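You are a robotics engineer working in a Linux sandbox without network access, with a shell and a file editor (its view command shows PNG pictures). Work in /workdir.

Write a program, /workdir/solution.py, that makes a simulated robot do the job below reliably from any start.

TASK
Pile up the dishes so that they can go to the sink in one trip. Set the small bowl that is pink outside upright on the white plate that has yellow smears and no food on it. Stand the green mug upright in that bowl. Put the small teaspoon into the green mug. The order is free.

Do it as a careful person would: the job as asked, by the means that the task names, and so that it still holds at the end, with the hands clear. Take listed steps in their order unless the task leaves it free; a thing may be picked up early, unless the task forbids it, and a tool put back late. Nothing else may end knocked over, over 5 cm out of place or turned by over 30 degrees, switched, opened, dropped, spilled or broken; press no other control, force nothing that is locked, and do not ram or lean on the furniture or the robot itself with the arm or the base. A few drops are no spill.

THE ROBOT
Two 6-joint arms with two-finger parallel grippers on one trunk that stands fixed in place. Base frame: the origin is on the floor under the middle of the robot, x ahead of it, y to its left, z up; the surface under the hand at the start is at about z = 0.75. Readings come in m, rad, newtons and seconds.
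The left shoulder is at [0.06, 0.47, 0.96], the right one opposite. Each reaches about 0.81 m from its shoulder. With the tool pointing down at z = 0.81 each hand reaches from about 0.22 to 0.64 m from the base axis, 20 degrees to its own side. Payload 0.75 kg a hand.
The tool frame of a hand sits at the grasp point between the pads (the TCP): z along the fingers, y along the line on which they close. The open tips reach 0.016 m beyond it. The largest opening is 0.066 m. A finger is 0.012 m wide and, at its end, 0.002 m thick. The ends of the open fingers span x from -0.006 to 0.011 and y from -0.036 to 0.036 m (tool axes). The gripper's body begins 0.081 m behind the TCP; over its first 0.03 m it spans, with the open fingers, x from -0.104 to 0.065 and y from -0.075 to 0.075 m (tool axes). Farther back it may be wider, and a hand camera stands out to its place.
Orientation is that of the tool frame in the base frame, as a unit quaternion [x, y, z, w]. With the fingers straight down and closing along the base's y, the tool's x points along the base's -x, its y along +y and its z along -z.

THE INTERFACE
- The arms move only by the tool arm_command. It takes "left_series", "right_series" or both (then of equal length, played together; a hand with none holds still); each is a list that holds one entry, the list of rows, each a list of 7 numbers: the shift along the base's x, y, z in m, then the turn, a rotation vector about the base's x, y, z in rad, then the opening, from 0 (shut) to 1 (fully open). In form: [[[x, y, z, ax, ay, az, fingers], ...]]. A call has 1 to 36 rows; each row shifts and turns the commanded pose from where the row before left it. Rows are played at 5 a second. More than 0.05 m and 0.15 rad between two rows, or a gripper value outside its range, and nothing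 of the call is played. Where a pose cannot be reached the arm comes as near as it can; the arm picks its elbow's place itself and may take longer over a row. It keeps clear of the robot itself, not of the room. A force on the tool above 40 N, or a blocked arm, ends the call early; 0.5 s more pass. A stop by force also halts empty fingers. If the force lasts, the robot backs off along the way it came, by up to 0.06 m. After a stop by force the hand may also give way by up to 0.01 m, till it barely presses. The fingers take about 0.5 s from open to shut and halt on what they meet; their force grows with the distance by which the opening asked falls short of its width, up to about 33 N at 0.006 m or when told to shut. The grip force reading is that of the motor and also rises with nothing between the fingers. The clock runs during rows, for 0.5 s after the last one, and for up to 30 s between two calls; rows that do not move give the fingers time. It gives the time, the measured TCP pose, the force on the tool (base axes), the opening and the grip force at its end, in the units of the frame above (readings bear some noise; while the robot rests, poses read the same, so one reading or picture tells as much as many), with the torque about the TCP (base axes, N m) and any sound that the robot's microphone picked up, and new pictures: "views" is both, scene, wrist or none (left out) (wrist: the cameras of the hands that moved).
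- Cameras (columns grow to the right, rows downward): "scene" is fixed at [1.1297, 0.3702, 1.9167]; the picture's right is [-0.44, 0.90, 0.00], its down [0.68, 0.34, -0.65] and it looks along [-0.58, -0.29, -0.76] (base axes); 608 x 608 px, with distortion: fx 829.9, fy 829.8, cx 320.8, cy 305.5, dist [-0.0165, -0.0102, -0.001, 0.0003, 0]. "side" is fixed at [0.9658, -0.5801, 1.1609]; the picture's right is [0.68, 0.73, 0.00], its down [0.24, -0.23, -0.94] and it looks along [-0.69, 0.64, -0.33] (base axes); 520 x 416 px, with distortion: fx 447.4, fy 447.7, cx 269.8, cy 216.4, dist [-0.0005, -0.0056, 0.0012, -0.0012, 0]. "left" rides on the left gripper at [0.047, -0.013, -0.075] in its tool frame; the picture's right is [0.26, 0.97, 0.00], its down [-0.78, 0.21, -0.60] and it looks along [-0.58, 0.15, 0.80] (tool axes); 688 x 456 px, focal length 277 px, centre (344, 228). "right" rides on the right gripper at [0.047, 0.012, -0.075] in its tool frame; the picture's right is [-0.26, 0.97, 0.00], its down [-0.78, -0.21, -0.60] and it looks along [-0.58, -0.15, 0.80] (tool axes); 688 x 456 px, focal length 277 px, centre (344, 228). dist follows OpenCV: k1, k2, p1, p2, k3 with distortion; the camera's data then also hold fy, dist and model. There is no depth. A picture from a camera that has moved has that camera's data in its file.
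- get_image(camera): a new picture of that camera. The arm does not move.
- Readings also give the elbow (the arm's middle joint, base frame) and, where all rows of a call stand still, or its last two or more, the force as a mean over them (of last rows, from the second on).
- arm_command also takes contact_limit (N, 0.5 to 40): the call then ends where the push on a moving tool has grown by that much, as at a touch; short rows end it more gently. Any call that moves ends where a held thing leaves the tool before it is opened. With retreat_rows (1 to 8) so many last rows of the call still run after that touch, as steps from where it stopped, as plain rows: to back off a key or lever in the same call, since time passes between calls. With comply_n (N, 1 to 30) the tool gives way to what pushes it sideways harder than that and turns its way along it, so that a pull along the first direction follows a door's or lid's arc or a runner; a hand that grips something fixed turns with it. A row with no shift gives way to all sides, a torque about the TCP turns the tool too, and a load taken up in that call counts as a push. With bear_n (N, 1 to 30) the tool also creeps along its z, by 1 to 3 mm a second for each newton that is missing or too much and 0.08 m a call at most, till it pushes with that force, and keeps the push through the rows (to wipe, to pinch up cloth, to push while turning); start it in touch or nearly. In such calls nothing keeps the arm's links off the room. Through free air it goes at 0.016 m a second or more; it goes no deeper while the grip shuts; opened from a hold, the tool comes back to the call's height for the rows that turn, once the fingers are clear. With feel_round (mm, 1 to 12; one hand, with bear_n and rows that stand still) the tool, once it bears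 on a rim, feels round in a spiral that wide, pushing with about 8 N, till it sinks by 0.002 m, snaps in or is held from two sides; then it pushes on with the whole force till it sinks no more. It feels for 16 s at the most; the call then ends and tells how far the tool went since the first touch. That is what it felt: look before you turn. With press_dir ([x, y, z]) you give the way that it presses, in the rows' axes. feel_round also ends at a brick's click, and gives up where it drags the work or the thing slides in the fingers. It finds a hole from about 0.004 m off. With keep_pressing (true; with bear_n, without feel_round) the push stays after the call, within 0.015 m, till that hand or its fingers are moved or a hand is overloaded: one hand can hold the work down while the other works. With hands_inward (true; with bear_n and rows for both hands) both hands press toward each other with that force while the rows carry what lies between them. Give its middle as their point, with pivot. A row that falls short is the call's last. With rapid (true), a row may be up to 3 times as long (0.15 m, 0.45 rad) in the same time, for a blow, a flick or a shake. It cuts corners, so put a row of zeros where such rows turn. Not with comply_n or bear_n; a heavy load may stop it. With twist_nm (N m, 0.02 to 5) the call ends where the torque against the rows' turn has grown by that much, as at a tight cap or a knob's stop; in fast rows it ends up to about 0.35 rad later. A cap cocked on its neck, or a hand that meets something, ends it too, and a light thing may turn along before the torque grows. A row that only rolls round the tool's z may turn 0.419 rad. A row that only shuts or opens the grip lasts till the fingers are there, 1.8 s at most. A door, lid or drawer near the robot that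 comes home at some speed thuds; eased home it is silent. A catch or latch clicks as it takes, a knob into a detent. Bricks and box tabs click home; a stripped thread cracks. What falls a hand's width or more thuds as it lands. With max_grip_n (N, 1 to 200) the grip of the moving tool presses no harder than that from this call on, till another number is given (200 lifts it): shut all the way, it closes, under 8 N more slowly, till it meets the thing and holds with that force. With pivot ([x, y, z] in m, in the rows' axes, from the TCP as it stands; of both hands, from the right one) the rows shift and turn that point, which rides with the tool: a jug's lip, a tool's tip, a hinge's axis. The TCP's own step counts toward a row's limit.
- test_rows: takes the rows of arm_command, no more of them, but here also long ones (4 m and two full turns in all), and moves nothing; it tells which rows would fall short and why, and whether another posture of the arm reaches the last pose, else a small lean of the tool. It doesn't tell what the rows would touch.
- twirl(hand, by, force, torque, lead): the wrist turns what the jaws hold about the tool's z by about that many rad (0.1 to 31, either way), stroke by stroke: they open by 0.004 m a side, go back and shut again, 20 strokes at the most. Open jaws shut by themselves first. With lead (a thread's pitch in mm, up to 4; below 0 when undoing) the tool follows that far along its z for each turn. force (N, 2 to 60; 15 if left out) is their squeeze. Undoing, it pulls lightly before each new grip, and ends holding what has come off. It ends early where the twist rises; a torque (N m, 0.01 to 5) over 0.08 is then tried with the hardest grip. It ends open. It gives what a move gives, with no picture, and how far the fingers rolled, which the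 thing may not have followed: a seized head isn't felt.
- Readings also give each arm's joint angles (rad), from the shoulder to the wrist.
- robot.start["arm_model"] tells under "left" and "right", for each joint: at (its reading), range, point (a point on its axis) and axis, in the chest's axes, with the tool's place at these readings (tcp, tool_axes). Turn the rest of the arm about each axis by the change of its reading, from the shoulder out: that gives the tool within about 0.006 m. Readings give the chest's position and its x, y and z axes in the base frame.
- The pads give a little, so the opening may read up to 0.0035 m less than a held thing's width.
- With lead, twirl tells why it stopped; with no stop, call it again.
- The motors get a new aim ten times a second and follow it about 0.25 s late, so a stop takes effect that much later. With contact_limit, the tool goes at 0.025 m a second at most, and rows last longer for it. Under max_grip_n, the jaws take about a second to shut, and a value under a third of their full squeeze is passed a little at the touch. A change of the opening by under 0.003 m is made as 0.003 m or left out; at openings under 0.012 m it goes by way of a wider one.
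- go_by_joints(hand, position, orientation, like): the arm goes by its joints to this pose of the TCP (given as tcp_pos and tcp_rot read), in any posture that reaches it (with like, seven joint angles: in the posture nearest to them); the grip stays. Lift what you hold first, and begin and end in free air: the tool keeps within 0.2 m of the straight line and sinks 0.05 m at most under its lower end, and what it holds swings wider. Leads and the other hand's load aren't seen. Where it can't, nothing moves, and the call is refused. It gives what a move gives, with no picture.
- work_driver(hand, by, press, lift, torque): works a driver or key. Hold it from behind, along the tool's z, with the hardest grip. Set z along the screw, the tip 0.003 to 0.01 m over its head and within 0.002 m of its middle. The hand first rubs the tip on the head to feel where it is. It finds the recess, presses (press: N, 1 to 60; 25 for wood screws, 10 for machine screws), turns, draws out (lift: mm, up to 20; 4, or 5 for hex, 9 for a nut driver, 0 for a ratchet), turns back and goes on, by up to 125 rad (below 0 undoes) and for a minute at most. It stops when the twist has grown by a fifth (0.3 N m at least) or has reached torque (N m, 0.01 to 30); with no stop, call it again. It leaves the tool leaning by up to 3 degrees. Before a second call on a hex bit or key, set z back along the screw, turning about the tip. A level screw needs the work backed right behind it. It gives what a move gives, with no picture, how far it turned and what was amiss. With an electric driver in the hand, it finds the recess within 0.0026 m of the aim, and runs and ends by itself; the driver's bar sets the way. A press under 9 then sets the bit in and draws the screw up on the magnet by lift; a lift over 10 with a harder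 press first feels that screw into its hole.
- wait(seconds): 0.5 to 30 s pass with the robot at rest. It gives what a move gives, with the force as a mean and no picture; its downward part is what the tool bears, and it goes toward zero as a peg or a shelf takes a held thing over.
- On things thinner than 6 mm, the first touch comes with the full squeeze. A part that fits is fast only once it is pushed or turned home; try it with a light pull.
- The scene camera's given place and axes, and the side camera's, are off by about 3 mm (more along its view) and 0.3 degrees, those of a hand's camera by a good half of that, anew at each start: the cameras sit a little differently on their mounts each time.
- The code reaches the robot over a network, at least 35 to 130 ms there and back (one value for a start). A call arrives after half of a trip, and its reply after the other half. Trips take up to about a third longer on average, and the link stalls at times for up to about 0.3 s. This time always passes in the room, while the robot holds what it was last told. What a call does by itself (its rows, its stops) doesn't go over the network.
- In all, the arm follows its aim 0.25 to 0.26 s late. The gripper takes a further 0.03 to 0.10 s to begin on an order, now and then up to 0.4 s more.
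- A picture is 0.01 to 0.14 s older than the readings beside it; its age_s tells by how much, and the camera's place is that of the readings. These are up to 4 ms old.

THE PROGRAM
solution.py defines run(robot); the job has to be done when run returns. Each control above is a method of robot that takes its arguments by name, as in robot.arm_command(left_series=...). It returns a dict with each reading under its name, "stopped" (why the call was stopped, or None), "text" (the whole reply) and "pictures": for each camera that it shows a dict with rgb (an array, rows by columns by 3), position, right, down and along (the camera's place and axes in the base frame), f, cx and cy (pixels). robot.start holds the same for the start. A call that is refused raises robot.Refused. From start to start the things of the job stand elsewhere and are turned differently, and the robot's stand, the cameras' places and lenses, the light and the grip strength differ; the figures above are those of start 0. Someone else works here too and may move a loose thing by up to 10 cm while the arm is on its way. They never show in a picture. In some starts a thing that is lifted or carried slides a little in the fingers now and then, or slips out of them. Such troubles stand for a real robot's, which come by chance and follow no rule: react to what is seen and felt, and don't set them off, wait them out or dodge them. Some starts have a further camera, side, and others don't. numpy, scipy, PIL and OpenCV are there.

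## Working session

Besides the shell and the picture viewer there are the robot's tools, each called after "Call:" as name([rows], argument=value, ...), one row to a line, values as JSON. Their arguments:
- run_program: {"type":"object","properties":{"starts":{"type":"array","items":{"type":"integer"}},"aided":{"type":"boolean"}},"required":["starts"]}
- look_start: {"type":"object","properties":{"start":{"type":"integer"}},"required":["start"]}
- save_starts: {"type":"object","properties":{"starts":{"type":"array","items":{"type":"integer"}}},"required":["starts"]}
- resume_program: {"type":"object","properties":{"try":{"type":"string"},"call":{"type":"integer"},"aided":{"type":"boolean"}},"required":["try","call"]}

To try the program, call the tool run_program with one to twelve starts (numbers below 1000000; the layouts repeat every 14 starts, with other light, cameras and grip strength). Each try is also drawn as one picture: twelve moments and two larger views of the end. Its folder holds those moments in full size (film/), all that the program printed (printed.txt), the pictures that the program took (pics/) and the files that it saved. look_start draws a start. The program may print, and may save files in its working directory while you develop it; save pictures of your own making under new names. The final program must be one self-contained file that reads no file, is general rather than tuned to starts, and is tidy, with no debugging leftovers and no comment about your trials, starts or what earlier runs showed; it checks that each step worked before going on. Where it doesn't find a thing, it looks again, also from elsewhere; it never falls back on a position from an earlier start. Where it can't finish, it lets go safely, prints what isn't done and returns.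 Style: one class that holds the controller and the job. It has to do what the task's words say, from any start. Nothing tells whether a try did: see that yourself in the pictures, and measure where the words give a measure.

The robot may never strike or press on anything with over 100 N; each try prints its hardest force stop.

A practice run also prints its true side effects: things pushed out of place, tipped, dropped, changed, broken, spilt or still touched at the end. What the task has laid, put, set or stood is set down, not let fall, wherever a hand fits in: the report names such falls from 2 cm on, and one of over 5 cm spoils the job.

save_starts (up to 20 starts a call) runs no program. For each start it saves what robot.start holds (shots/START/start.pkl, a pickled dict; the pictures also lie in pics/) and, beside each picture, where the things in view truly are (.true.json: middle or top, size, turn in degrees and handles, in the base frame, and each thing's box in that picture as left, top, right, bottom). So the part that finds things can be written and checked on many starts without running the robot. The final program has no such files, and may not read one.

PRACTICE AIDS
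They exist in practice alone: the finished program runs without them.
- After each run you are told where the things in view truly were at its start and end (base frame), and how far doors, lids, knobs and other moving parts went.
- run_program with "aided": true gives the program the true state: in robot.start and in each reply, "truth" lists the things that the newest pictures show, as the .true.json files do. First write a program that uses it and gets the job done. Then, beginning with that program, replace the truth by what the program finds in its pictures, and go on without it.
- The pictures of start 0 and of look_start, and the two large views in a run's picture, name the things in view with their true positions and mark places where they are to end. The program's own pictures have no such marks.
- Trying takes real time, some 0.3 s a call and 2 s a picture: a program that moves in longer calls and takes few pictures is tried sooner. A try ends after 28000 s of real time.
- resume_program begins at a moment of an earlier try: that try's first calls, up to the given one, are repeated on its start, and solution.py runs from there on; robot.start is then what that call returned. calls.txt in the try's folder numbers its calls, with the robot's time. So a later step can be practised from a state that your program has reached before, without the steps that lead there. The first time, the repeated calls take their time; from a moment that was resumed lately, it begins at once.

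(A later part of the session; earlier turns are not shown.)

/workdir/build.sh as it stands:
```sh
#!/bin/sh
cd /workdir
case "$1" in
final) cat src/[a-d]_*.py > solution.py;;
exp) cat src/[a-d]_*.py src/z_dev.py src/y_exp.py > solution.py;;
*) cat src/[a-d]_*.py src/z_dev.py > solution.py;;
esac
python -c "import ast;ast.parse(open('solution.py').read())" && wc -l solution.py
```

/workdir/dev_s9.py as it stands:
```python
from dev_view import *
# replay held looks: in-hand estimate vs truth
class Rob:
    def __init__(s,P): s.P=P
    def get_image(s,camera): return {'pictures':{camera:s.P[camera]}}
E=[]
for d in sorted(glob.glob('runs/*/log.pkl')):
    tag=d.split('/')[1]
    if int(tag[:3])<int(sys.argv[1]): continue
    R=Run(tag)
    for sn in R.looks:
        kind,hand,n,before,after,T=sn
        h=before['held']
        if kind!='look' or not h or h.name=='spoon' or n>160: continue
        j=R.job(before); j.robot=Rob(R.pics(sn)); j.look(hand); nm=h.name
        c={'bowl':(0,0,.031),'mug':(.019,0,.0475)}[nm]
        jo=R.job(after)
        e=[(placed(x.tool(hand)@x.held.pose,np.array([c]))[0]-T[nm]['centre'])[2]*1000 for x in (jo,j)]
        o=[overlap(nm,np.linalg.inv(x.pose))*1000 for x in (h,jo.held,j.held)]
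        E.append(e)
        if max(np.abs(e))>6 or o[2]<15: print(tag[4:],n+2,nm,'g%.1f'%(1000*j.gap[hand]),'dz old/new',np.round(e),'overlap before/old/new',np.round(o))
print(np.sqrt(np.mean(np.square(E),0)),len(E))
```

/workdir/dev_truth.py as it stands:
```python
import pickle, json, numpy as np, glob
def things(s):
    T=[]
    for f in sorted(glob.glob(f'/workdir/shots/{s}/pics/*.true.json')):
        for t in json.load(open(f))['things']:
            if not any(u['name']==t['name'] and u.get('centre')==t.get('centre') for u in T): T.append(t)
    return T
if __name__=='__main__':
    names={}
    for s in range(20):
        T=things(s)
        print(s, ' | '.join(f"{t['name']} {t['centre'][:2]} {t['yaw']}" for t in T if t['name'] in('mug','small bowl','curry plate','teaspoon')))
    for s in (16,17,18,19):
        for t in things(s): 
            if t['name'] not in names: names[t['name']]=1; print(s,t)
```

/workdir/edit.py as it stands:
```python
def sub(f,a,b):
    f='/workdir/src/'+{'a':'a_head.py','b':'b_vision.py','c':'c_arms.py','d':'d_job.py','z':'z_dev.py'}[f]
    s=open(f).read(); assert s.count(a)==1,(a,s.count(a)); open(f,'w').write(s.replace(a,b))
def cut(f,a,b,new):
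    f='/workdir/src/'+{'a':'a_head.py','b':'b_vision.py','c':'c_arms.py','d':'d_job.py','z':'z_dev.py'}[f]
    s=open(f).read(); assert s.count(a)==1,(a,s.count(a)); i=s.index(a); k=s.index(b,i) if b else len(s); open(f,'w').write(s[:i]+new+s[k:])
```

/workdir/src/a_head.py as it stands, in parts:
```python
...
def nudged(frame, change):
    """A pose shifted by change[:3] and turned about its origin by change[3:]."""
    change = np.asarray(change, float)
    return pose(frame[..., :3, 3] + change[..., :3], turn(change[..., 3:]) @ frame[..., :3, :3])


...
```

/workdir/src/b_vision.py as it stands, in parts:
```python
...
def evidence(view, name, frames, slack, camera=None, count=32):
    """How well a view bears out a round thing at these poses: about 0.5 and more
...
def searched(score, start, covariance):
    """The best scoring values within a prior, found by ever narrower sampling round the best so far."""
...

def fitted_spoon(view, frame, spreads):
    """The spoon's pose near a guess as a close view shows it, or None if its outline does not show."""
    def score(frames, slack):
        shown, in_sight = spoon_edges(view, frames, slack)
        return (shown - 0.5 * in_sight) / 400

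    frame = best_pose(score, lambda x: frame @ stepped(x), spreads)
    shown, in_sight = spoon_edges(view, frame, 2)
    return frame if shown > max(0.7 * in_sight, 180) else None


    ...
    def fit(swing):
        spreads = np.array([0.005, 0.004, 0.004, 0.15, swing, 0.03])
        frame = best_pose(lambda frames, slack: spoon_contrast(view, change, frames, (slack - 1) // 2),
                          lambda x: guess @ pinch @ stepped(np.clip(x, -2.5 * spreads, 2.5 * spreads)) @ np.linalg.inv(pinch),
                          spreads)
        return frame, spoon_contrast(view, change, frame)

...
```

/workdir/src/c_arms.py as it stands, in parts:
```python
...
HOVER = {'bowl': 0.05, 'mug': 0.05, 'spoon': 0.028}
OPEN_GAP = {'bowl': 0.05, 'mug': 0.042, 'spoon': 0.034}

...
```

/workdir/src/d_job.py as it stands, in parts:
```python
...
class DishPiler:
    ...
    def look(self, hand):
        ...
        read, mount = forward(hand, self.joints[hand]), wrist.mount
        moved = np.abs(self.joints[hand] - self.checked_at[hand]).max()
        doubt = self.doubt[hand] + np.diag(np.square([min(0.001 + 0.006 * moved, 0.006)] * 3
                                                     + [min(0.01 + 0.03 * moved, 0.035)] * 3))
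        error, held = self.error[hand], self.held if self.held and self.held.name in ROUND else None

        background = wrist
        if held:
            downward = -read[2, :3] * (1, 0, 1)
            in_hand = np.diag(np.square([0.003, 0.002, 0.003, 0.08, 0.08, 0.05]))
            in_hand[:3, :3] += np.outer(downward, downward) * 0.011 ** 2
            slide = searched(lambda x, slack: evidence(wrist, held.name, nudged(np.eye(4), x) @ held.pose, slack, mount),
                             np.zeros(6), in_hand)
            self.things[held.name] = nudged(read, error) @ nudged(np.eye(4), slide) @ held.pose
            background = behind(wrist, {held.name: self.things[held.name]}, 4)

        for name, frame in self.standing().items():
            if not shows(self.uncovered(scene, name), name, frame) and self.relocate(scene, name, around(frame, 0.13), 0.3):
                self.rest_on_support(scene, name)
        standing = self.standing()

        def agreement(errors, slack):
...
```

```bash
cd /workdir && cat dev_view.py dev_lib.py dev_log.py; nproc; ls runs | tail -15
```

```text
from dev_lib import *
from PIL import Image
import copy
class Run:
    def __init__(s,tag):
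        s.dir=glob.glob(f'/workdir/runs/{tag}*')[0]; s.log,s.snaps=pickle.load(open(s.dir+'/log.pkl','rb'))
        s.files={}; 
        nums={c:sorted(glob.glob(f'{s.dir}/pics/*_{c}.png')) for c in ('scene','left','right','side')}
        for n,name,kw,rep in s.log:
            for c in rep['pictures']: s.files[n,c]=nums[c].pop(0)
        s.looks=[x for x in s.snaps if x[0] in('look','survey')]
    def pic(s,n,c):
        rep=[e for e in s.log if e[0]==n][0][3]
        return dict(rep['pictures'][c],rgb=np.array(Image.open(s.files[n,c]).convert('RGB')))
    def pics(s,snap):
        kind,hand,n=snap[:3]
        if n==0: return {c:s.pic(0,c) for c in ('scene','left','right')}
        out={}
        for (k,c) in sorted(s.files):
            if k>n and k<=n+2 and c not in out: out[c]=s.pic(k,c)
        return out
    def find(s,n): return min(s.looks,key=lambda x:abs(x[2]+(2 if x[0]=='look' else 1)-n))
    def job(s,state):
        j=DishPiler.__new__(DishPiler); vars(j).update(copy.deepcopy(state)); j.park=lambda h:None; return j
def draw(v,rgb,things,camera=None,scale=1):
    camera=v.camera if camera is None else camera
    im=cv2.resize(np.ascontiguousarray(rgb[:,:,::-1]),None,fx=scale,fy=scale,interpolation=cv2.INTER_CUBIC)
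    for n,f in things.items():
        if n=='spoon': P=spoon_points(SPOON[:,0],(-1,1))
        else:
            P=outline(v,n,f,camera,40)[0]
            if n=='mug': P=np.r_[P,np.insert(HANDLE,1,0.0,axis=1)]
        for u in project(v,placed(f,P),camera):
            if abs(u).max()<3000: cv2.circle(im,tuple(int(round(a)) for a in (u+0.5)*scale-0.5),1,(255,255,0),-1)
    return im
def panel(R,snap,state=None,gain=1.0):
    kind,hand,n,before,after,truth=snap; st=state or after; P=R.pics(snap); j=R.job(st)
    v=make_view(P['scene']); im=draw(v,P['scene']['rgb'],j.things,scale=1.5)
    c=project(v,(j.tool(hand)[:3,3] if hand else j.things.get('plate',pose((0.4,0,0.8)))[:3,3]+(0.08,0,0.03))[None])[0]*1.5
    a=cv2.getRectSubPix(im,(342,342),(float(c[0]),float(c[1])))
    if hand:
        w=make_view(P[hand]); cam=j.tool(hand)@np.linalg.inv(forward(hand,j.joints[hand]))@w.camera
        b=draw(w,P[hand]['rgb'],j.things,cam,0.75)
    else: b=cv2.resize(P['scene']['rgb'][133:,:,::-1],(516,342))
    out=np.hstack([a,b]); out=np.clip(out*gain,0,255).astype(np.uint8); cv2.putText(out,str(n+(2 if hand else 1)),(4,18),0,0.6,(0,255,255),2); return out
def sheet(ims,cols,path='viz/a.png'):
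    while len(ims)%cols: ims.append(np.zeros_like(ims[0]))
    cv2.imwrite(path,np.vstack([np.hstack(ims[i:i+cols]) for i in range(0,len(ims),cols)]))
if __name__=='__main__':
    R=Run(sys.argv[1]); sheet([panel(R,R.find(int(n)),gain=1.25) for n in sys.argv[2:]],2)
import sys,time,pickle,glob,json
exec(''.join(open(f).read() for f in sorted(glob.glob('/workdir/src/[a-d]_*.py'))))
from dev_truth import things
np.set_printoptions(precision=3,suppress=True,linewidth=200)
from dev_lib import *
R=glob.glob(f'/workdir/runs/{sys.argv[1]}*')[0]; log,snaps=pickle.load(open(R+'/log.pkl','rb'))
a,b=int(sys.argv[2]),int(sys.argv[3])
for n,name,kw,rep in log:
    if a<=n<=b and name!='get_image' and 'clock' in rep:
        h='left' if 'left_series' in kw else 'right'
        q=np.array(rep[h+'_joint angles'])[[0,1,3,4,5,6]]
        rows=np.array(kw[h+'_series'][0]) if h+'_series' in kw else np.zeros((1,7))
        print(n,h[0],len(rows),'d',np.round(rows[:,:3].sum(0)*1000).astype(int),'q',np.round(q,2),'p',np.round(rep[h+'_tcp_pos'],3),'F',np.round(rep[h+'_contact_force']).astype(int),'g%.4f'%rep[h+'_finger_gap'],(rep['stopped'] or '')[:18])
2
012_start6
012_start7
012_start8
013_start28
013_start30
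013_start31
013_start32
013_start33
013_start35
013_start36
013_start37
013_start38
013_start39
013_start40
013_start41
```

```bash
cd /workdir && python - <<'E'
from edit import *
sub('d',"""            downward = -read[2, :3] * (1, 0, 1)
            in_hand = np.diag(np.square([0.003, 0.002, 0.003, 0.08, 0.08, 0.05]))
            in_hand[:3, :3] += np.outer(downward, downward) * 0.011 ** 2
            slide = searched(lambda x, slack: evidence(wrist, held.name, nudged(np.eye(4), x) @ held.pose, slack, mount),
                             np.zeros(6), in_hand)
""","""            slide, in_hand = slid(wrist, held.name, held.pose, -read[2, :3])
""")
sub('b',"""def fitted_spoon(view""","""def slid(view, name, hold, downward):
    \"\"\"How a dish has shifted and turned from its pose in the fingers, and the prior that goes with it.
    A long way down between the pads is only believed where it fits clearly better.\"\"\"
    def score(x, slack):
        return evidence(view, name, nudged(np.eye(4), x) @ hold, slack, view.mount)

    fits = []
    for drop, handicap in ((0.002, 0.0), (0.012, HANDICAP)):
        way = np.r_[drop * downward * (1, 0, 1), 0.0, 0.0, 0.0]
        prior = np.diag(np.square([0.003, 0.002, 0.003, 0.08, 0.08, 0.05])) + np.outer(way, way)
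        change = searched(score, np.zeros(6), prior)
        fits.append((score(change, 2) - handicap, change, prior))
    return max(fits, key=lambda fit: fit[0])[1:]


def fitted_spoon(view""")
E
sed -i 's/^from dev_view import \*/from dev_view import *\nimport dev_lib; dev_lib.HANDICAP=float(sys.argv[2])/' dev_s9.py
(python dev_s9.py 13 0.05 > /tmp/a.txt &  python dev_s9.py 13 0.12 > /tmp/b.txt; wait); cat /tmp/a.txt /tmp/b.txt
```

```text
start28 17 bowl g10.4 dz old/new [ 1. -8.] overlap before/old/new [29. 27. 20.]
start28 112 mug g6.2 dz old/new [10. 10.] overlap before/old/new [37. 28. 31.]
start30 124 mug g4.7 dz old/new [2. 7.] overlap before/old/new [26. 26. 24.]
start35 21 bowl g3.0 dz old/new [13. 13.] overlap before/old/new [25. 25. 25.]
start35 24 bowl g3.0 dz old/new [13. 13.] overlap before/old/new [25. 25. 25.]
start36 50 mug g6.8 dz old/new [-2. -2.] overlap before/old/new [18. 15. 15.]
start37 22 bowl g2.7 dz old/new [ 3. -1.] overlap before/old/new [27. 20. 13.]
start37 26 bowl g2.7 dz old/new [ 1. -2.] overlap before/old/new [20. 18. 11.]
start37 56 mug g3.9 dz old/new [15. 16.] overlap before/old/new [23. 14. 16.]
start41 20 bowl g3.8 dz old/new [ 8. -1.] overlap before/old/new [30. 27. 22.]
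[3.555 3.75 ] 104
start28 112 mug g6.2 dz old/new [10. 10.] overlap before/old/new [37. 28. 31.]
start30 124 mug g4.7 dz old/new [2. 7.] overlap before/old/new [26. 26. 24.]
start35 21 bowl g3.0 dz old/new [13. 13.] overlap before/old/new [25. 25. 25.]
start35 24 bowl g3.0 dz old/new [13. 13.] overlap before/old/new [25. 25. 25.]
start36 50 mug g6.8 dz old/new [-2. -2.] overlap before/old/new [18. 15. 15.]
start37 56 mug g3.9 dz old/new [15. 16.] overlap before/old/new [23. 14. 16.]
start41 20 bowl g3.8 dz old/new [ 8. -1.] overlap before/old/new [30. 27. 22.]
[3.555 3.699] 104
```

```bash
cd /workdir && python - <<'E'
from edit import *
sub('d',"""            slide, in_hand = slid(wrist, held.name, held.pose, -read[2, :3])
""","""            downward = np.r_[-read[2, :3] * (1, 0, 1) * SLIDE[held.name], 0.0, 0.0, 0.0]
            in_hand = np.diag(np.square([0.003, 0.002, 0.003, 0.08, 0.08, 0.05])) + np.outer(downward, downward)
            slide = searched(lambda x, slack: evidence(wrist, held.name, nudged(np.eye(4), x) @ held.pose, slack, mount),
                             np.zeros(6), in_hand)
""")
cut('b','def slid(view','def fitted_spoon(view','')
sub('c',"""OPEN_GAP = {""","""SLIDE = {'bowl': 0.005, 'mug': 0.011}
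OPEN_GAP = {""")
E
python dev_s9.py 13 0 ; ./build.sh
```

```text
start28 112 mug g6.2 dz old/new [10.  2.] overlap before/old/new [37. 28. 15.]
start30 18 bowl g9.7 dz old/new [-6. -7.] overlap before/old/new [29. 26. 26.]
start30 53 mug g7.6 dz old/new [-0. -8.] overlap before/old/new [33. 32. 28.]
start30 124 mug g4.7 dz old/new [2. 8.] overlap before/old/new [26. 26. 24.]
start35 21 bowl g3.0 dz old/new [13. 10.] overlap before/old/new [25. 25. 24.]
start35 24 bowl g3.0 dz old/new [13. 12.] overlap before/old/new [25. 25. 24.]
start36 50 mug g6.8 dz old/new [-2. -3.] overlap before/old/new [18. 15. 14.]
start36 55 mug g6.5 dz old/new [5. 1.] overlap before/old/new [15. 16. 14.]
start37 56 mug g3.9 dz old/new [15.  5.] overlap before/old/new [23. 14.  6.]
start38 31 bowl g9.3 dz old/new [-2. -7.] overlap before/old/new [31. 32. 29.]
start40 24 bowl g9.6 dz old/new [-6. -8.] overlap before/old/new [27. 26. 23.]
start41 20 bowl g3.8 dz old/new [ 8. -3.] overlap before/old/new [30. 27. 20.]
[3.555 3.323] 104
1608 solution.py
```

Call:
run_program(starts=[42,43,44,45,46,47,48,49,50,51,52,53], aided=true)

```text
start 42: the program ran to its end; ended at 207 s after 146 calls; force stops 0; side effects: none; picture: runs/014_start42/film.png
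truly, at the start (base frame, m): small bowl middle [0.427, 0.224, 0.781], turned -115.0 degrees; curry plate middle [0.292, -0.047, 0.764], turned 93.0 degrees; mug middle [0.492, 0.008, 0.797], turned -168.0 degrees; teaspoon middle [0.644, -0.107, 0.757], turned -123.0 degrees; toothpick holder middle [0.279, -0.261, 0.764], turned -46.0 degrees; tumbler middle [0.53, 0.395, 0.796], turned -90.0 degrees; holder cap middle [0.254, -0.284, 0.764], turned -49.0 degrees; bread crumb middle [0.61, 0.25, 0.752], turned -90.0 degrees; bread crumb middle [0.617, 0.261, 0.752], turned 10.0 degrees
truly, at the end (base frame, m): small bowl middle [0.293, -0.045, 0.786], turned -136.0 degrees; curry plate middle [0.292, -0.047, 0.764], turned 93.0 degrees; mug middle [0.285, -0.041, 0.821], turned 166.0 degrees; teaspoon middle [0.28, -0.042, 0.844], turned -39.0 degrees; jug lid middle [0.482, -0.502, 0.97], turned 28.0 degrees; water jug middle [0.46, -0.514, 0.859], turned 28.0 degrees; yoghurt plate middle [0.296, -0.605, 0.764], turned -15.0 degrees; jug lid middle [0.551, -0.67, 0.997], turned 2.0 degrees; holder cap middle [0.254, -0.284, 0.764], turned -49.0 degrees; toothpick holder middle [0.279, -0.261, 0.764], turned -46.0 degrees; tumbler middle [0.53, 0.395, 0.796], turned -90.0 degrees; water jug middle [0.529, -0.671, 0.869], turned 2.0 degrees
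 -4.5, 0.9] g0.0068 s* (0.278 -0.040 0.871 t72)[-5 3 -0 T74]
138 land [ 8.9  4.1  3.2  0.6  0.1 -0. ]
142 195s SURVEY m (0.293 -0.051 0.773 t5)[-8 -2 0 T2] b (0.289 -0.046 0.755 t0)[-4 -1 0 T0] p (0.289 -0.047 0.750 t0)[-3 0 -0 T0]
145 201s look l S:bmp W:bmp e[-3, -3, 2] r[-1.0, 0.3, 2.3] g0.0657 
UNDONE []
                                                                                                                                                                                                                                                                                                                                                                                                                                                                                                                                                                                                                                                                                                                                                                                                                                                                                                                                                                                                                                                                                                                                                                                                                                                                                                                                                                                                                                                                                                                                                                                                                                                                                                                                                                                                                                                                                                                                                                                                                                                                                 TRUTH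 {'bowl': ([0.293, -0.045, 0.786], 0), 'plate': ([0.292, -0.047, 0.764], 0), 'mug': ([0.285, -0.041, 0.821], 2), 'spoon': ([0.28, -0.042, 0.844], 69)}
END calls 146 clock 206.7 cpu 17

start 43: the program ran to its end; ended at 285 s after 203 calls; force stops 0; side effects: none; picture: runs/014_start43/film.png
truly, at the start (base frame, m): small bowl middle [0.316, 0.138, 0.781], turned -136.0 degrees; curry plate middle [0.348, -0.159, 0.764], turned -64.0 degrees; mug middle [0.606, -0.073, 0.797], turned -130.0 degrees; teaspoon middle [0.613, -0.237, 0.757], turned -27.0 degrees; toothpick holder middle [0.279, -0.361, 0.764], turned -46.0 degrees; tumbler middle [0.53, 0.295, 0.796], turned -90.0 degrees; holder cap middle [0.254, -0.384, 0.764], turned -49.0 degrees; bread crumb middle [0.61, 0.15, 0.752], turned -90.0 degrees; mug middle [0.665, 0.275, 0.797], turned 110.0 degrees
truly, at the end (base frame, m): small bowl middle [0.348, -0.156, 0.786], turned 170.0 degrees; curry plate middle [0.348, -0.159, 0.764], turned -64.0 degrees; mug middle [0.346, -0.164, 0.821], turned -109.0 degrees; teaspoon middle [0.341, -0.126, 0.845], turned -65.0 degrees; jug lid middle [0.482, -0.602, 0.97], turned 28.0 degrees; holder cap middle [0.254, -0.384, 0.764], turned -49.0 degrees; water jug middle [0.46, -0.614, 0.859], turned 28.0 degrees; toothpick holder middle [0.279, -0.361, 0.764], turned -46.0 degrees; yoghurt plate middle [0.296, -0.705, 0.764], turned -15.0 degrees; jug lid middle [0.551, -0.77, 0.997], turned 2.0 degrees
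, -3.6, 2.5] g0.0070 s* (0.332 -0.129 0.871 t72)[-2 2 -6 T76]
195 land [11.3  8.7  4.6  1.1 -2.9]
199 276s SURVEY m (0.345 -0.153 0.774 t3)[-4 -6 1 T1] b (0.345 -0.160 0.755 t0)[-3 -4 0 T0] p (0.344 -0.164 0.750 t0)[-4 -5 -0 T0]
202 280s look r S:bmp W:bmp e[-1, -2, -9] r[-2.1, -1.1, 2.9] g0.0659 
UNDONE []
                                                                                                                                                                                                                                                                                                                                                                                                                                                                                                                                                                                                                                                                                                                                                                                                                                                                                                                                                                                                                                                                                                                                                                                                                                                                                                                                                                                                                                                                                                                                                                                                                                                                                                                                                                                                                                                                                                                                                                                                                                                                                 TRUTH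 {'bowl': ([0.348, -0.156, 0.786], 0), 'plate': ([0.348, -0.159, 0.764], 0), 'mug': ([0.346, -0.164, 0.821], 1), 'spoon': ([0.341, -0.126, 0.845], 70)}
END calls 203 clock 284.9 cpu 23

start 44: the program ran to its end; ended at 325 s after 189 calls; force stops 1, the hardest at 40 N; side effects: shelf mug tipped; shelf mug was dropped, not set down; mug was let fall 24 cm into its place; picture: runs/014_start44/film.png
truly, at the start (base frame, m): small bowl middle [0.35, 0.037, 0.781], turned 40.0 degrees; curry plate middle [0.296, -0.202, 0.764], turned 100.0 degrees; mug middle [0.467, 0.056, 0.797], turned 86.0 degrees; teaspoon middle [0.617, -0.111, 0.757], turned -156.0 degrees; toothpick holder middle [0.229, -0.361, 0.764], turned -46.0 degrees; tumbler middle [0.48, 0.295, 0.796], turned -90.0 degrees; holder cap middle [0.204, -0.384, 0.764], turned -49.0 degrees
truly, at the end (base frame, m): small bowl middle [0.289, -0.239, 0.786], turned 15.0 degrees; curry plate middle [0.295, -0.214, 0.764], turned 96.0 degrees; mug middle [0.284, -0.588, 0.815], turned 167.0 degrees; teaspoon middle [0.617, -0.111, 0.757], turned -156.0 degrees; jug lid middle [0.432, -0.604, 0.97], turned 33.0 degrees; water jug middle [0.411, -0.618, 0.859], turned 33.0 degrees; holder cap middle [0.204, -0.384, 0.764], turned -49.0 degrees; toothpick holder middle [0.229, -0.361, 0.764], turned -46.0 degrees; jug lid middle [0.501, -0.77, 0.997], turned 2.0 degrees; yoghurt plate middle [0.246, -0.705, 0.764], turned -15.0 degrees; tumbler middle [0.48, 0.295, 0.796], turned -90.0 degrees
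6] r[-2.9, -2.4, 5.3] g0.0659 
181 303s look l S:bp W:bp e[0, 6, -1] r[-0.9, 0.2, -2.9] g0.0659 
185 316s look l S:bp W: e[-1, 5, -2] r[-3.5, -0.3, -1.7] g0.0659 
Trouble: the mug was not found
Not done: the mug was not seen in its place in the bowl.
Not done: the spoon was not seen in its place in the mug.
                                                                                                                                                                                                                                                                                                                                                                                                                                                                                                                                                                                                                                                                                                                                                                                                                                                                                                                                                                                                                                                                                                                                                                                                                                                                                                                                                                                                                                                                                                                                                                                                                                                                                                                                                                                                                                                                                                                                                                                                                                                                                 TRUTH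 {'bowl': ([0.289, -0.239, 0.786], 0), 'plate': ([0.295, -0.214, 0.764], 0), 'mug': ([0.284, -0.588, 0.815], 64), 'spoon': ([0.617, -0.111, 0.757], 0)}
END calls 189 clock 325.0 cpu 24

start 45: the program ran to its end; ended at 273 s after 167 calls; force stops 4, the hardest at 40 N; side effects: none; picture: runs/014_start45/film.png
truly, at the start (base frame, m): small bowl middle [0.277, 0.179, 0.781], turned -153.0 degrees; curry plate middle [0.366, -0.136, 0.764], turned 12.0 degrees; mug middle [0.504, 0.168, 0.797], turned 166.0 degrees; teaspoon middle [0.636, -0.207, 0.757], turned -174.0 degrees; toothpick holder middle [0.279, -0.311, 0.764], turned -46.0 degrees; holder cap middle [0.254, -0.334, 0.764], turned -49.0 degrees; tumbler middle [0.53, 0.345, 0.796], turned -90.0 degrees
truly, at the end (base frame, m): small bowl middle [0.371, -0.134, 0.786], turned 162.0 degrees; curry plate middle [0.366, -0.136, 0.764], turned 12.0 degrees; mug middle [0.378, -0.129, 0.821], turned 30.0 degrees; teaspoon middle [0.373, -0.162, 0.845], turned 139.0 degrees; jug lid middle [0.482, -0.552, 0.97], turned 28.0 degrees; water jug middle [0.46, -0.564, 0.859], turned 28.0 degrees; holder cap middle [0.254, -0.334, 0.764], turned -49.0 degrees; toothpick holder middle [0.279, -0.311, 0.764], turned -46.0 degrees; yoghurt plate middle [0.296, -0.655, 0.764], turned -15.0 degrees; jug lid middle [0.551, -0.72, 0.997], turned 2.0 degrees; tumbler middle [0.53, 0.345, 0.796], turned -90.0 degrees
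-2.7, -3.4] g0.0073 s* (0.379 -0.160 0.869 t72)[5 -7 -1 T75]
158 land [ 9.4  7.   5.5  2.2 -2.4]
163 261s SURVEY m (0.358 -0.145 0.773 t2)[-1 -10 -1 T2] b (0.369 -0.142 0.755 t0)[-2 -8 0 T0] p (0.366 -0.142 0.750 t0)[-0 -6 -0 T0]
166 267s look r S:bmp W:bmp e[1, -5, -1] r[2.8, -1.2, -0.6] g0.0659 
UNDONE []
                                                                                                                                                                                                                                                                                                                                                                                                                                                                                                                                                                                                                                                                                                                                                                                                                                                                                                                                                                                                                                                                                                                                                                                                                                                                                                                                                                                                                                                                                                                                                                                                                                                                                                                                                                                                                                                                                                                                                                                                                                                                                 TRUTH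 {'bowl': ([0.371, -0.134, 0.786], 0), 'plate': ([0.366, -0.136, 0.764], 0), 'mug': ([0.378, -0.129, 0.821], 2), 'spoon': ([0.373, -0.162, 0.845], 71)}
END calls 167 clock 272.7 cpu 19

start 46: the program ran to its end; ended at 238 s after 154 calls; force stops 0; side effects: none; picture: runs/014_start46/film.png
truly, at the start (base frame, m): small bowl middle [0.412, 0.218, 0.781], turned 51.0 degrees; curry plate middle [0.35, -0.026, 0.764], turned 2.0 degrees; mug middle [0.589, 0.112, 0.797], turned -91.0 degrees; teaspoon middle [0.541, -0.087, 0.757], turned -175.0 degrees; toothpick holder middle [0.279, -0.261, 0.764], turned -46.0 degrees; holder cap middle [0.254, -0.284, 0.764], turned -49.0 degrees
truly, at the end (base frame, m): small bowl middle [0.352, -0.036, 0.786], turned 22.0 degrees; curry plate middle [0.35, -0.026, 0.764], turned 2.0 degrees; mug middle [0.349, -0.044, 0.821], turned -115.0 degrees; teaspoon middle [0.375, -0.039, 0.845], turned 169.0 degrees; jug lid middle [0.482, -0.502, 0.97], turned 28.0 degrees; water jug middle [0.46, -0.514, 0.859], turned 28.0 degrees; yoghurt plate middle [0.296, -0.605, 0.764], turned -15.0 degrees; jug lid middle [0.551, -0.67, 0.997], turned 2.0 degrees; holder cap middle [0.254, -0.284, 0.764], turned -49.0 degrees; toothpick holder middle [0.279, -0.261, 0.764], turned -46.0 degrees; tumbler middle [0.53, 0.395, 0.796], turned -90.0 degrees; water jug middle [0.529, -0.671, 0.869], turned 2.0 degrees
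9, 0] r[-2.1, 0.5, -0.7] g0.0067 s* (0.385 -0.032 0.870 t72)[3 4 -3 T75]
146 land [ 9.   5.6  2.9 -3. ]
150 226s SURVEY m (0.360 -0.025 0.774 t1)[1 4 0 T2] b (0.356 -0.032 0.755 t0)[4 4 -0 T0] p (0.355 -0.022 0.750 t0)[5 4 -0 T0]
153 232s look l S:bmp W:bmp e[2, -1, -1] r[-0.2, -2.2, -2.4] g0.0661 
UNDONE []
                                                                                                                                                                                                                                                                                                                                                                                                                                                                                                                                                                                                                                                                                                                                                                                                                                                                                                                                                                                                                                                                                                                                                                                                                                                                                                                                                                                                                                                                                                                                                                                                                                                                                                                                                                                                                                                                                                                                                                                                                                                                                 TRUTH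 {'bowl': ([0.352, -0.036, 0.786], 0), 'plate': ([0.35, -0.026, 0.764], 0), 'mug': ([0.349, -0.044, 0.821], 2), 'spoon': ([0.375, -0.039, 0.845], 71)}
END calls 154 clock 238.4 cpu 18

start 47: the program ran to its end; ended at 450 s after 300 calls; force stops 0; side effects: teaspoon is still touched; picture: runs/014_start47/film.png
truly, at the start (base frame, m): small bowl middle [0.389, 0.251, 0.781], turned 11.0 degrees; curry plate middle [0.382, -0.108, 0.764], turned -100.0 degrees; mug middle [0.454, 0.084, 0.797], turned -3.0 degrees; teaspoon middle [0.619, -0.108, 0.757], turned 7.0 degrees; toothpick holder middle [0.279, -0.311, 0.764], turned -46.0 degrees; holder cap middle [0.254, -0.334, 0.764], turned -49.0 degrees; tumbler middle [0.53, 0.345, 0.796], turned -90.0 degrees
truly, at the end (base frame, m): small bowl middle [0.379, -0.113, 0.786], turned -33.0 degrees; curry plate middle [0.382, -0.108, 0.764], turned -100.0 degrees; mug middle [0.386, -0.122, 0.819], turned -53.0 degrees; teaspoon middle [0.365, -0.084, 0.84], turned -77.0 degrees; toothpick holder middle [0.279, -0.311, 0.764], turned -46.0 degrees; holder cap middle [0.254, -0.334, 0.764], turned -49.0 degrees; chicken bone middle [0.645, -0.389, 0.766], turned -142.0 degrees; chicken scrap middle [0.651, -0.409, 0.767], turned -70.0 degrees; flatbread piece middle [0.665, -0.392, 0.758]; tumbler middle [0.53, 0.345, 0.796], turned -90.0 degrees
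^^^^^^^^^^^^
  File "solution.py", line 1588, in land
    print(self.robot.n, 'land', np.round([1000 * (e[3][hand + '_tcp_pos'][2] + self.error[hand][2] - expected) for e in self.robot.log if e[0] >= n], 1))
                                                  ~~~~^^^^^^^^^^^^^^^^^^^
KeyError: 'right_tcp_pos'

                                                                                                                                                                                                                                                                                                                                                                                                                                                                                                                                                                                                                                                                                                                                                                                                                                                                                                                                                                                                                                                                                                                                                                                                                                                                                                                                                                                                                                                                                                                                                                                                                                                                                                                                                                                                                                                                                                                                                                                                                                                                                 TRUTH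 {'bowl': ([0.379, -0.113, 0.786], 0), 'plate': ([0.382, -0.108, 0.764], 0), 'mug': ([0.386, -0.122, 0.819], 11), 'spoon': ([0.365, -0.084, 0.84], 79)}
END calls 300 clock 450.3 cpu 25

start 48: the program ran to its end; ended at 211 s after 149 calls; force stops 0; side effects: none; picture: runs/014_start48/film.png
truly, at the start (base frame, m): small bowl middle [0.33, 0.241, 0.781], turned 34.0 degrees; curry plate middle [0.288, -0.006, 0.764], turned -61.0 degrees; mug middle [0.659, 0.148, 0.797], turned 59.0 degrees; teaspoon middle [0.577, -0.072, 0.757], turned -107.0 degrees; toothpick holder middle [0.279, -0.211, 0.764], turned -46.0 degrees; holder cap middle [0.254, -0.234, 0.764], turned -49.0 degrees; tumbler middle [0.53, 0.445, 0.796], turned -90.0 degrees; bread crumb middle [0.61, 0.3, 0.752], turned -90.0 degrees; bread crumb middle [0.617, 0.311, 0.752], turned 10.0 degrees; mug middle [0.665, 0.425, 0.797], turned 110.0 degrees; jug lid middle [0.482, -0.452, 0.97], turned 28.0 degrees; chicken scrap middle [0.63, -0.282, 0.765], turned -117.0 degrees
truly, at the end (base frame, m): small bowl middle [0.286, -0.013, 0.786], turned 21.0 degrees; curry plate middle [0.288, -0.006, 0.764], turned -61.0 degrees; mug middle [0.295, -0.01, 0.821], turned 20.0 degrees; teaspoon middle [0.265, -0.004, 0.842], turned -56.0 degrees; jug lid middle [0.482, -0.452, 0.97], turned 28.0 degrees; water jug middle [0.46, -0.464, 0.859], turned 28.0 degrees; jug lid middle [0.551, -0.62, 0.997], turned 2.0 degrees; yoghurt plate middle [0.296, -0.555, 0.764], turned -15.0 degrees; water jug middle [0.529, -0.621, 0.869], turned 2.0 degrees; holder cap middle [0.254, -0.234, 0.764], turned -49.0 degrees; tumbler middle [0.53, 0.445, 0.796], turned -90.0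 degrees; toothpick holder middle [0.279, -0.211, 0.764], turned -46.0 degrees
, 5] r[1.7, -0.0, -4.5] g0.0069 s* (0.261 0.001 0.871 t72)[-4 4 -5 T74]
141 land [10.7  7.3  2.6 -0.9]
145 199s SURVEY m (0.268 -0.017 0.776 t7)[-3 -1 -0 T1] b (0.287 -0.012 0.755 t0)[1 1 -0 T0] p (0.290 -0.005 0.750 t0)[2 1 -0 T0]
148 205s look l S:bmp W:bmp e[4, 9, -5] r[0.9, -1.3, -4.2] g0.0659 
UNDONE []
                                                                                                                                                                                                                                                                                                                                                                                                                                                                                                                                                                                                                                                                                                                                                                                                                                                                                                                                                                                                                                                                                                                                                                                                                                                                                                                                                                                                                                                                                                                                                                                                                                                                                                                                                                                                                                                                                                                                                                                                                                                                                 TRUTH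 {'bowl': ([0.286, -0.013, 0.786], 0), 'plate': ([0.288, -0.006, 0.764], 0), 'mug': ([0.295, -0.01, 0.821], 1), 'spoon': ([0.265, -0.004, 0.842], 65)}
END calls 149 clock 210.5 cpu 18

start 49: the program ran to its end; ended at 235 s after 165 calls; force stops 0; side effects: none; picture: runs/014_start49/film.png
truly, at the start (base frame, m): small bowl middle [0.257, 0.155, 0.781], turned 170.0 degrees; curry plate middle [0.286, -0.118, 0.764], turned -103.0 degrees; mug middle [0.519, 0.141, 0.797], turned 76.0 degrees; teaspoon middle [0.576, -0.16, 0.757], turned -46.0 degrees; toothpick holder middle [0.279, -0.311, 0.764], turned -46.0 degrees; holder cap middle [0.255, -0.334, 0.764], turned -49.0 degrees; tumbler middle [0.53, 0.345, 0.796], turned -90.0 degrees
truly, at the end (base frame, m): small bowl middle [0.285, -0.118, 0.786], turned 173.0 degrees; curry plate middle [0.286, -0.118, 0.764], turned -103.0 degrees; mug middle [0.29, -0.112, 0.821], turned 48.0 degrees; teaspoon middle [0.255, -0.117, 0.844], turned -17.0 degrees; jug lid middle [0.482, -0.552, 0.97], turned 28.0 degrees; water jug middle [0.46, -0.564, 0.859], turned 28.0 degrees; holder cap middle [0.255, -0.334, 0.764], turned -49.0 degrees; toothpick holder middle [0.279, -0.311, 0.764], turned -46.0 degrees; yoghurt plate middle [0.296, -0.655, 0.764], turned -15.0 degrees; jug lid middle [0.551, -0.72, 0.997], turned 2.0 degrees; tumbler middle [0.53, 0.345, 0.796], turned -90.0 degrees
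, 4] r[0.3, 1.0, -3.4] g0.0070 s* (0.244 -0.119 0.868 t72)[-7 4 -1 T73]
157 land [10.1  7.5  2.2 -1.3]
161 226s SURVEY m (0.271 -0.125 0.773 t3)[-6 3 -1 T4] b (0.279 -0.115 0.755 t0)[-6 3 0 T0] p (0.281 -0.116 0.750 t0)[-5 2 -0 T0]
164 230s look r S:bmp W:bmp e[-10, 6, 2] r[1.0, 0.5, -3.1] g0.0659 
UNDONE []
                                                                                                                                                                                                                                                                                                                                                                                                                                                                                                                                                                                                                                                                                                                                                                                                                                                                                                                                                                                                                                                                                                                                                                                                                                                                                                                                                                                                                                                                                                                                                                                                                                                                                                                                                                                                                                                                                                                                                                                                                                                                                 TRUTH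 {'bowl': ([0.285, -0.118, 0.786], 0), 'plate': ([0.286, -0.118, 0.764], 0), 'mug': ([0.29, -0.112, 0.821], 4), 'spoon': ([0.255, -0.117, 0.844], 67)}
END calls 165 clock 235.1 cpu 19

start 50: the program ran to its end; ended at 247 s after 166 calls; force stops 1, the hardest at 40 N; side effects: none; picture: runs/014_start50/film.png
truly, at the start (base frame, m): small bowl middle [0.278, 0.146, 0.781], turned 94.0 degrees; curry plate middle [0.34, -0.224, 0.764], turned -120.0 degrees; mug middle [0.648, -0.099, 0.797], turned -139.0 degrees; teaspoon middle [0.621, -0.366, 0.757], turned -177.0 degrees; toothpick holder middle [0.278, -0.411, 0.764], turned -46.0 degrees; holder cap middle [0.254, -0.434, 0.764], turned -49.0 degrees; tumbler middle [0.53, 0.245, 0.796], turned -90.0 degrees
truly, at the end (base frame, m): small bowl middle [0.337, -0.22, 0.786], turned 82.0 degrees; curry plate middle [0.34, -0.224, 0.764], turned -120.0 degrees; mug middle [0.332, -0.227, 0.821], turned -108.0 degrees; teaspoon middle [0.358, -0.205, 0.845], turned -177.0 degrees; jug lid middle [0.482, -0.652, 0.97], turned 28.0 degrees; holder cap middle [0.254, -0.434, 0.764], turned -49.0 degrees; toothpick holder middle [0.278, -0.411, 0.764], turned -46.0 degrees; water jug middle [0.46, -0.664, 0.859], turned 28.0 degrees; yoghurt plate middle [0.296, -0.755, 0.764], turned -15.0 degrees
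 1] r[-2.4, -2.1, -0.3] g0.0077 s* (0.353 -0.208 0.872 t72)[-3 -0 2 T71]
158 land [10.4  5.4  2.  -1.7]
162 239s SURVEY m (0.331 -0.202 0.773 t0)[-7 7 -0 T2] b (0.332 -0.214 0.755 t0)[-5 6 0 T0] p (0.337 -0.219 0.750 t0)[-3 5 0 T0]
165 243s look r S:bmp W:bmp e[-3, 6, -6] r[-2.6, -2.0, 1.1] g0.0661 
UNDONE []
                                                                                                                                                                                                                                                                                                                                                                                                                                                                                                                                                                                                                                                                                                                                                                                                                                                                                                                                                                                                                                                                                                                                                                                                                                                                                                                                                                                                                                                                                                                                                                                                                                                                                                                                                                                                                                                                                                                                                                                                                                                                                 TRUTH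 {'bowl': ([0.337, -0.22, 0.786], 0), 'plate': ([0.34, -0.224, 0.764], 0), 'mug': ([0.332, -0.227, 0.821], 2), 'spoon': ([0.358, -0.205, 0.845], 68)}
END calls 166 clock 246.8 cpu 19

start 51: the program ran to its end; ended at 189 s after 116 calls; force stops 0; side effects: none; picture: runs/014_start51/film.png
truly, at the start (base frame, m): small bowl middle [0.328, 0.2, 0.781], turned -44.0 degrees; curry plate middle [0.303, -0.177, 0.764], turned -85.0 degrees; mug middle [0.566, 0.007, 0.797], turned 92.0 degrees; teaspoon middle [0.56, -0.215, 0.757], turned 66.0 degrees; tumbler middle [0.53, 0.295, 0.796], turned -90.0 degrees; toothpick holder middle [0.279, -0.361, 0.764], turned -46.0 degrees; holder cap middle [0.255, -0.384, 0.764], turned -49.0 degrees; bread crumb middle [0.61, 0.15, 0.752], turned -90.0 degrees; bread crumb middle [0.617, 0.161, 0.752], turned 10.0 degrees
truly, at the end (base frame, m): small bowl middle [0.305, -0.179, 0.786], turned -90.0 degrees; curry plate middle [0.303, -0.177, 0.764], turned -85.0 degrees; mug middle [0.302, -0.17, 0.821], turned 106.0 degrees; teaspoon middle [0.321, -0.192, 0.841], turned 180.0 degrees; jug lid middle [0.482, -0.602, 0.97], turned 28.0 degrees; holder cap middle [0.255, -0.384, 0.764], turned -49.0 degrees; toothpick holder middle [0.279, -0.361, 0.764], turned -46.0 degrees; water jug middle [0.46, -0.614, 0.859], turned 28.0 degrees; yoghurt plate middle [0.296, -0.705, 0.764], turned -15.0 degrees; jug lid middle [0.551, -0.77, 0.997], turned 2.0 degrees
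 r[3.5, -3.0, -1.7] g0.0066 s* (0.323 -0.187 0.870 t72)[-0 5 -4 T74]
108 land [10.   7.   6.8  6.6]
112 180s SURVEY m (0.303 -0.182 0.774 t2)[-5 8 -1 T5] b (0.301 -0.169 0.755 t0)[-4 10 0 T0] p (0.300 -0.166 0.750 t0)[-3 11 -0 T0]
115 185s look r S:bmp W:bmp e[-5, 8, -4] r[-4.4, -2.2, 0.8] g0.0658 
UNDONE []
                                                                                                                                                                                                                                                                                                                                                                                                                                                                                                                                                                                                                                                                                                                                                                                                                                                                                                                                                                                                                                                                                                                                                                                                                                                                                                                                                                                                                                                                                                                                                                                                                                                                                                                                                                                                                                                                                                                                                                                                                                                                                 TRUTH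 {'bowl': ([0.305, -0.179, 0.786], 0), 'plate': ([0.303, -0.177, 0.764], 0), 'mug': ([0.302, -0.17, 0.821], 5), 'spoon': ([0.321, -0.192, 0.841], 68)}
END calls 116 clock 189.0 cpu 15

start 52: the program ran to its end; ended at 188 s after 136 calls; force stops 0; side effects: none; picture: runs/014_start52/film.png
truly, at the start (base frame, m): small bowl middle [0.278, -0.033, 0.781], turned 32.0 degrees; curry plate middle [0.342, -0.304, 0.764], turned 53.0 degrees; mug middle [0.524, -0.231, 0.797], turned -90.0 degrees; teaspoon middle [0.616, -0.245, 0.757], turned 98.0 degrees; toothpick holder middle [0.279, -0.511, 0.764], turned -46.0 degrees; holder cap middle [0.255, -0.534, 0.764], turned -49.0 degrees; canteen tray middle [0.7, 0.42, 0.761], turned -88.0 degrees; milk jug middle [0.7, 0.67, 0.8], turned 0.0 degrees; tumbler middle [0.53, 0.145, 0.796], turned -90.0 degrees; jug lid middle [0.482, -0.752, 0.97], turned 28.0 degrees
truly, at the end (base frame, m): small bowl middle [0.35, -0.303, 0.786], turned -2.0 degrees; curry plate middle [0.342, -0.304, 0.764], turned 53.0 degrees; mug middle [0.349, -0.311, 0.821], turned -98.0 degrees; teaspoon middle [0.365, -0.312, 0.846], turned 114.0 degrees; toothpick holder middle [0.279, -0.511, 0.764], turned -46.0 degrees; holder cap middle [0.255, -0.534, 0.764], turned -49.0 degrees; jug lid middle [0.482, -0.752, 0.97], turned 28.0 degrees; water jug middle [0.46, -0.764, 0.859], turned 28.0 degrees
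, -0.1, -0.5] g0.0070 s* (0.350 -0.311 0.869 t72)[-16 -5 -5 T76]
128 land [10.5  5.7  1.9 -1.5]
132 181s SURVEY m (0.339 -0.295 0.774 t2)[-13 -4 -0 T4] b (0.337 -0.304 0.755 t0)[-13 -1 0 T0] p (0.331 -0.304 0.750 t0)[-11 -0 -0 T0]
135 184s look r S:bmp W:bmp e[-11, -5, 5] r[-0.2, 2.5, 0.9] g0.0657 
UNDONE []
                                                                                                                                                                                                                                                                                                                                                                                                                                                                                                                                                                                                                                                                                                                                                                                                                                                                                                                                                                                                                                                                                                                                                                                                                                                                                                                                                                                                                                                                                                                                                                                                                                                                                                                                                                                                                                                                                                                                                                                                                                                                                 TRUTH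 {'bowl': ([0.35, -0.303, 0.786], 0), 'plate': ([0.342, -0.304, 0.764], 0), 'mug': ([0.349, -0.311, 0.821], 4), 'spoon': ([0.365, -0.312, 0.846], 69)}
END calls 136 clock 188.0 cpu 17

start 53: the program ran to its end; ended at 227 s after 145 calls; force stops 0; side effects: none; picture: runs/014_start53/film.png
truly, at the start (base frame, m): small bowl middle [0.422, 0.145, 0.781], turned 34.0 degrees; curry plate middle [0.301, -0.099, 0.764], turned 79.0 degrees; mug middle [0.643, 0.088, 0.797], turned -134.0 degrees; teaspoon middle [0.529, -0.125, 0.757], turned 50.0 degrees; toothpick holder middle [0.279, -0.261, 0.764], turned -46.0 degrees; holder cap middle [0.255, -0.284, 0.764], turned -49.0 degrees; jug lid middle [0.482, -0.502, 0.97], turned 28.0 degrees; tumbler middle [0.53, 0.395, 0.796], turned -90.0 degrees
truly, at the end (base frame, m): small bowl middle [0.301, -0.101, 0.786], turned 20.0 degrees; curry plate middle [0.301, -0.099, 0.764], turned 79.0 degrees; mug middle [0.292, -0.101, 0.821], turned -177.0 degrees; teaspoon middle [0.295, -0.092, 0.843], turned -38.0 degrees; jug lid middle [0.482, -0.502, 0.97], turned 28.0 degrees; water jug middle [0.46, -0.514, 0.859], turned 28.0 degrees; yoghurt plate middle [0.296, -0.605, 0.764], turned -15.0 degrees; jug lid middle [0.551, -0.67, 0.997], turned 2.0 degrees; holder cap middle [0.255, -0.284, 0.764], turned -49.0 degrees; toothpick holder middle [0.279, -0.261, 0.764], turned -46.0 degrees; water jug middle [0.529, -0.671, 0.869], turned 2.0 degrees; tumbler middle [0.53, 0.395, 0.796], turned -90.0 degrees
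 g0.0660 
136 208s look l S:bmp W: e[4, 1, 1] r[-2.5, 2.4, 4.5] g0.0660 
Trouble: the spoon was not found
141 217s SURVEY m (0.316 -0.104 0.773 t2)[6 -4 0 T4] b (0.308 -0.102 0.755 t0)[7 -1 0 T0] p (0.309 -0.099 0.750 t0)[8 0 -0 T0]
144 222s look r S:bmp W:bmp e[7, -3, 5] r[2.0, 2.8, 1.9] g0.0660 
UNDONE []
                                                                                                                                                                                                                                                                                                                                                                                                                                                                                                                                                                                                                                                                                                                                                                                                                                                                                                                                                                                                                                                                                                                                                                                                                                                                                                                                                                                                                                                                                                                                                                                                                                                                                                                                                                                                                                                                                                                                                                                                                                                                                 TRUTH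 {'bowl': ([0.301, -0.101, 0.786], 0), 'plate': ([0.301, -0.099, 0.764], 0), 'mug': ([0.292, -0.101, 0.821], 4), 'spoon': ([0.295, -0.092, 0.843], 67)}
END calls 145 clock 227.0 cpu 21
```

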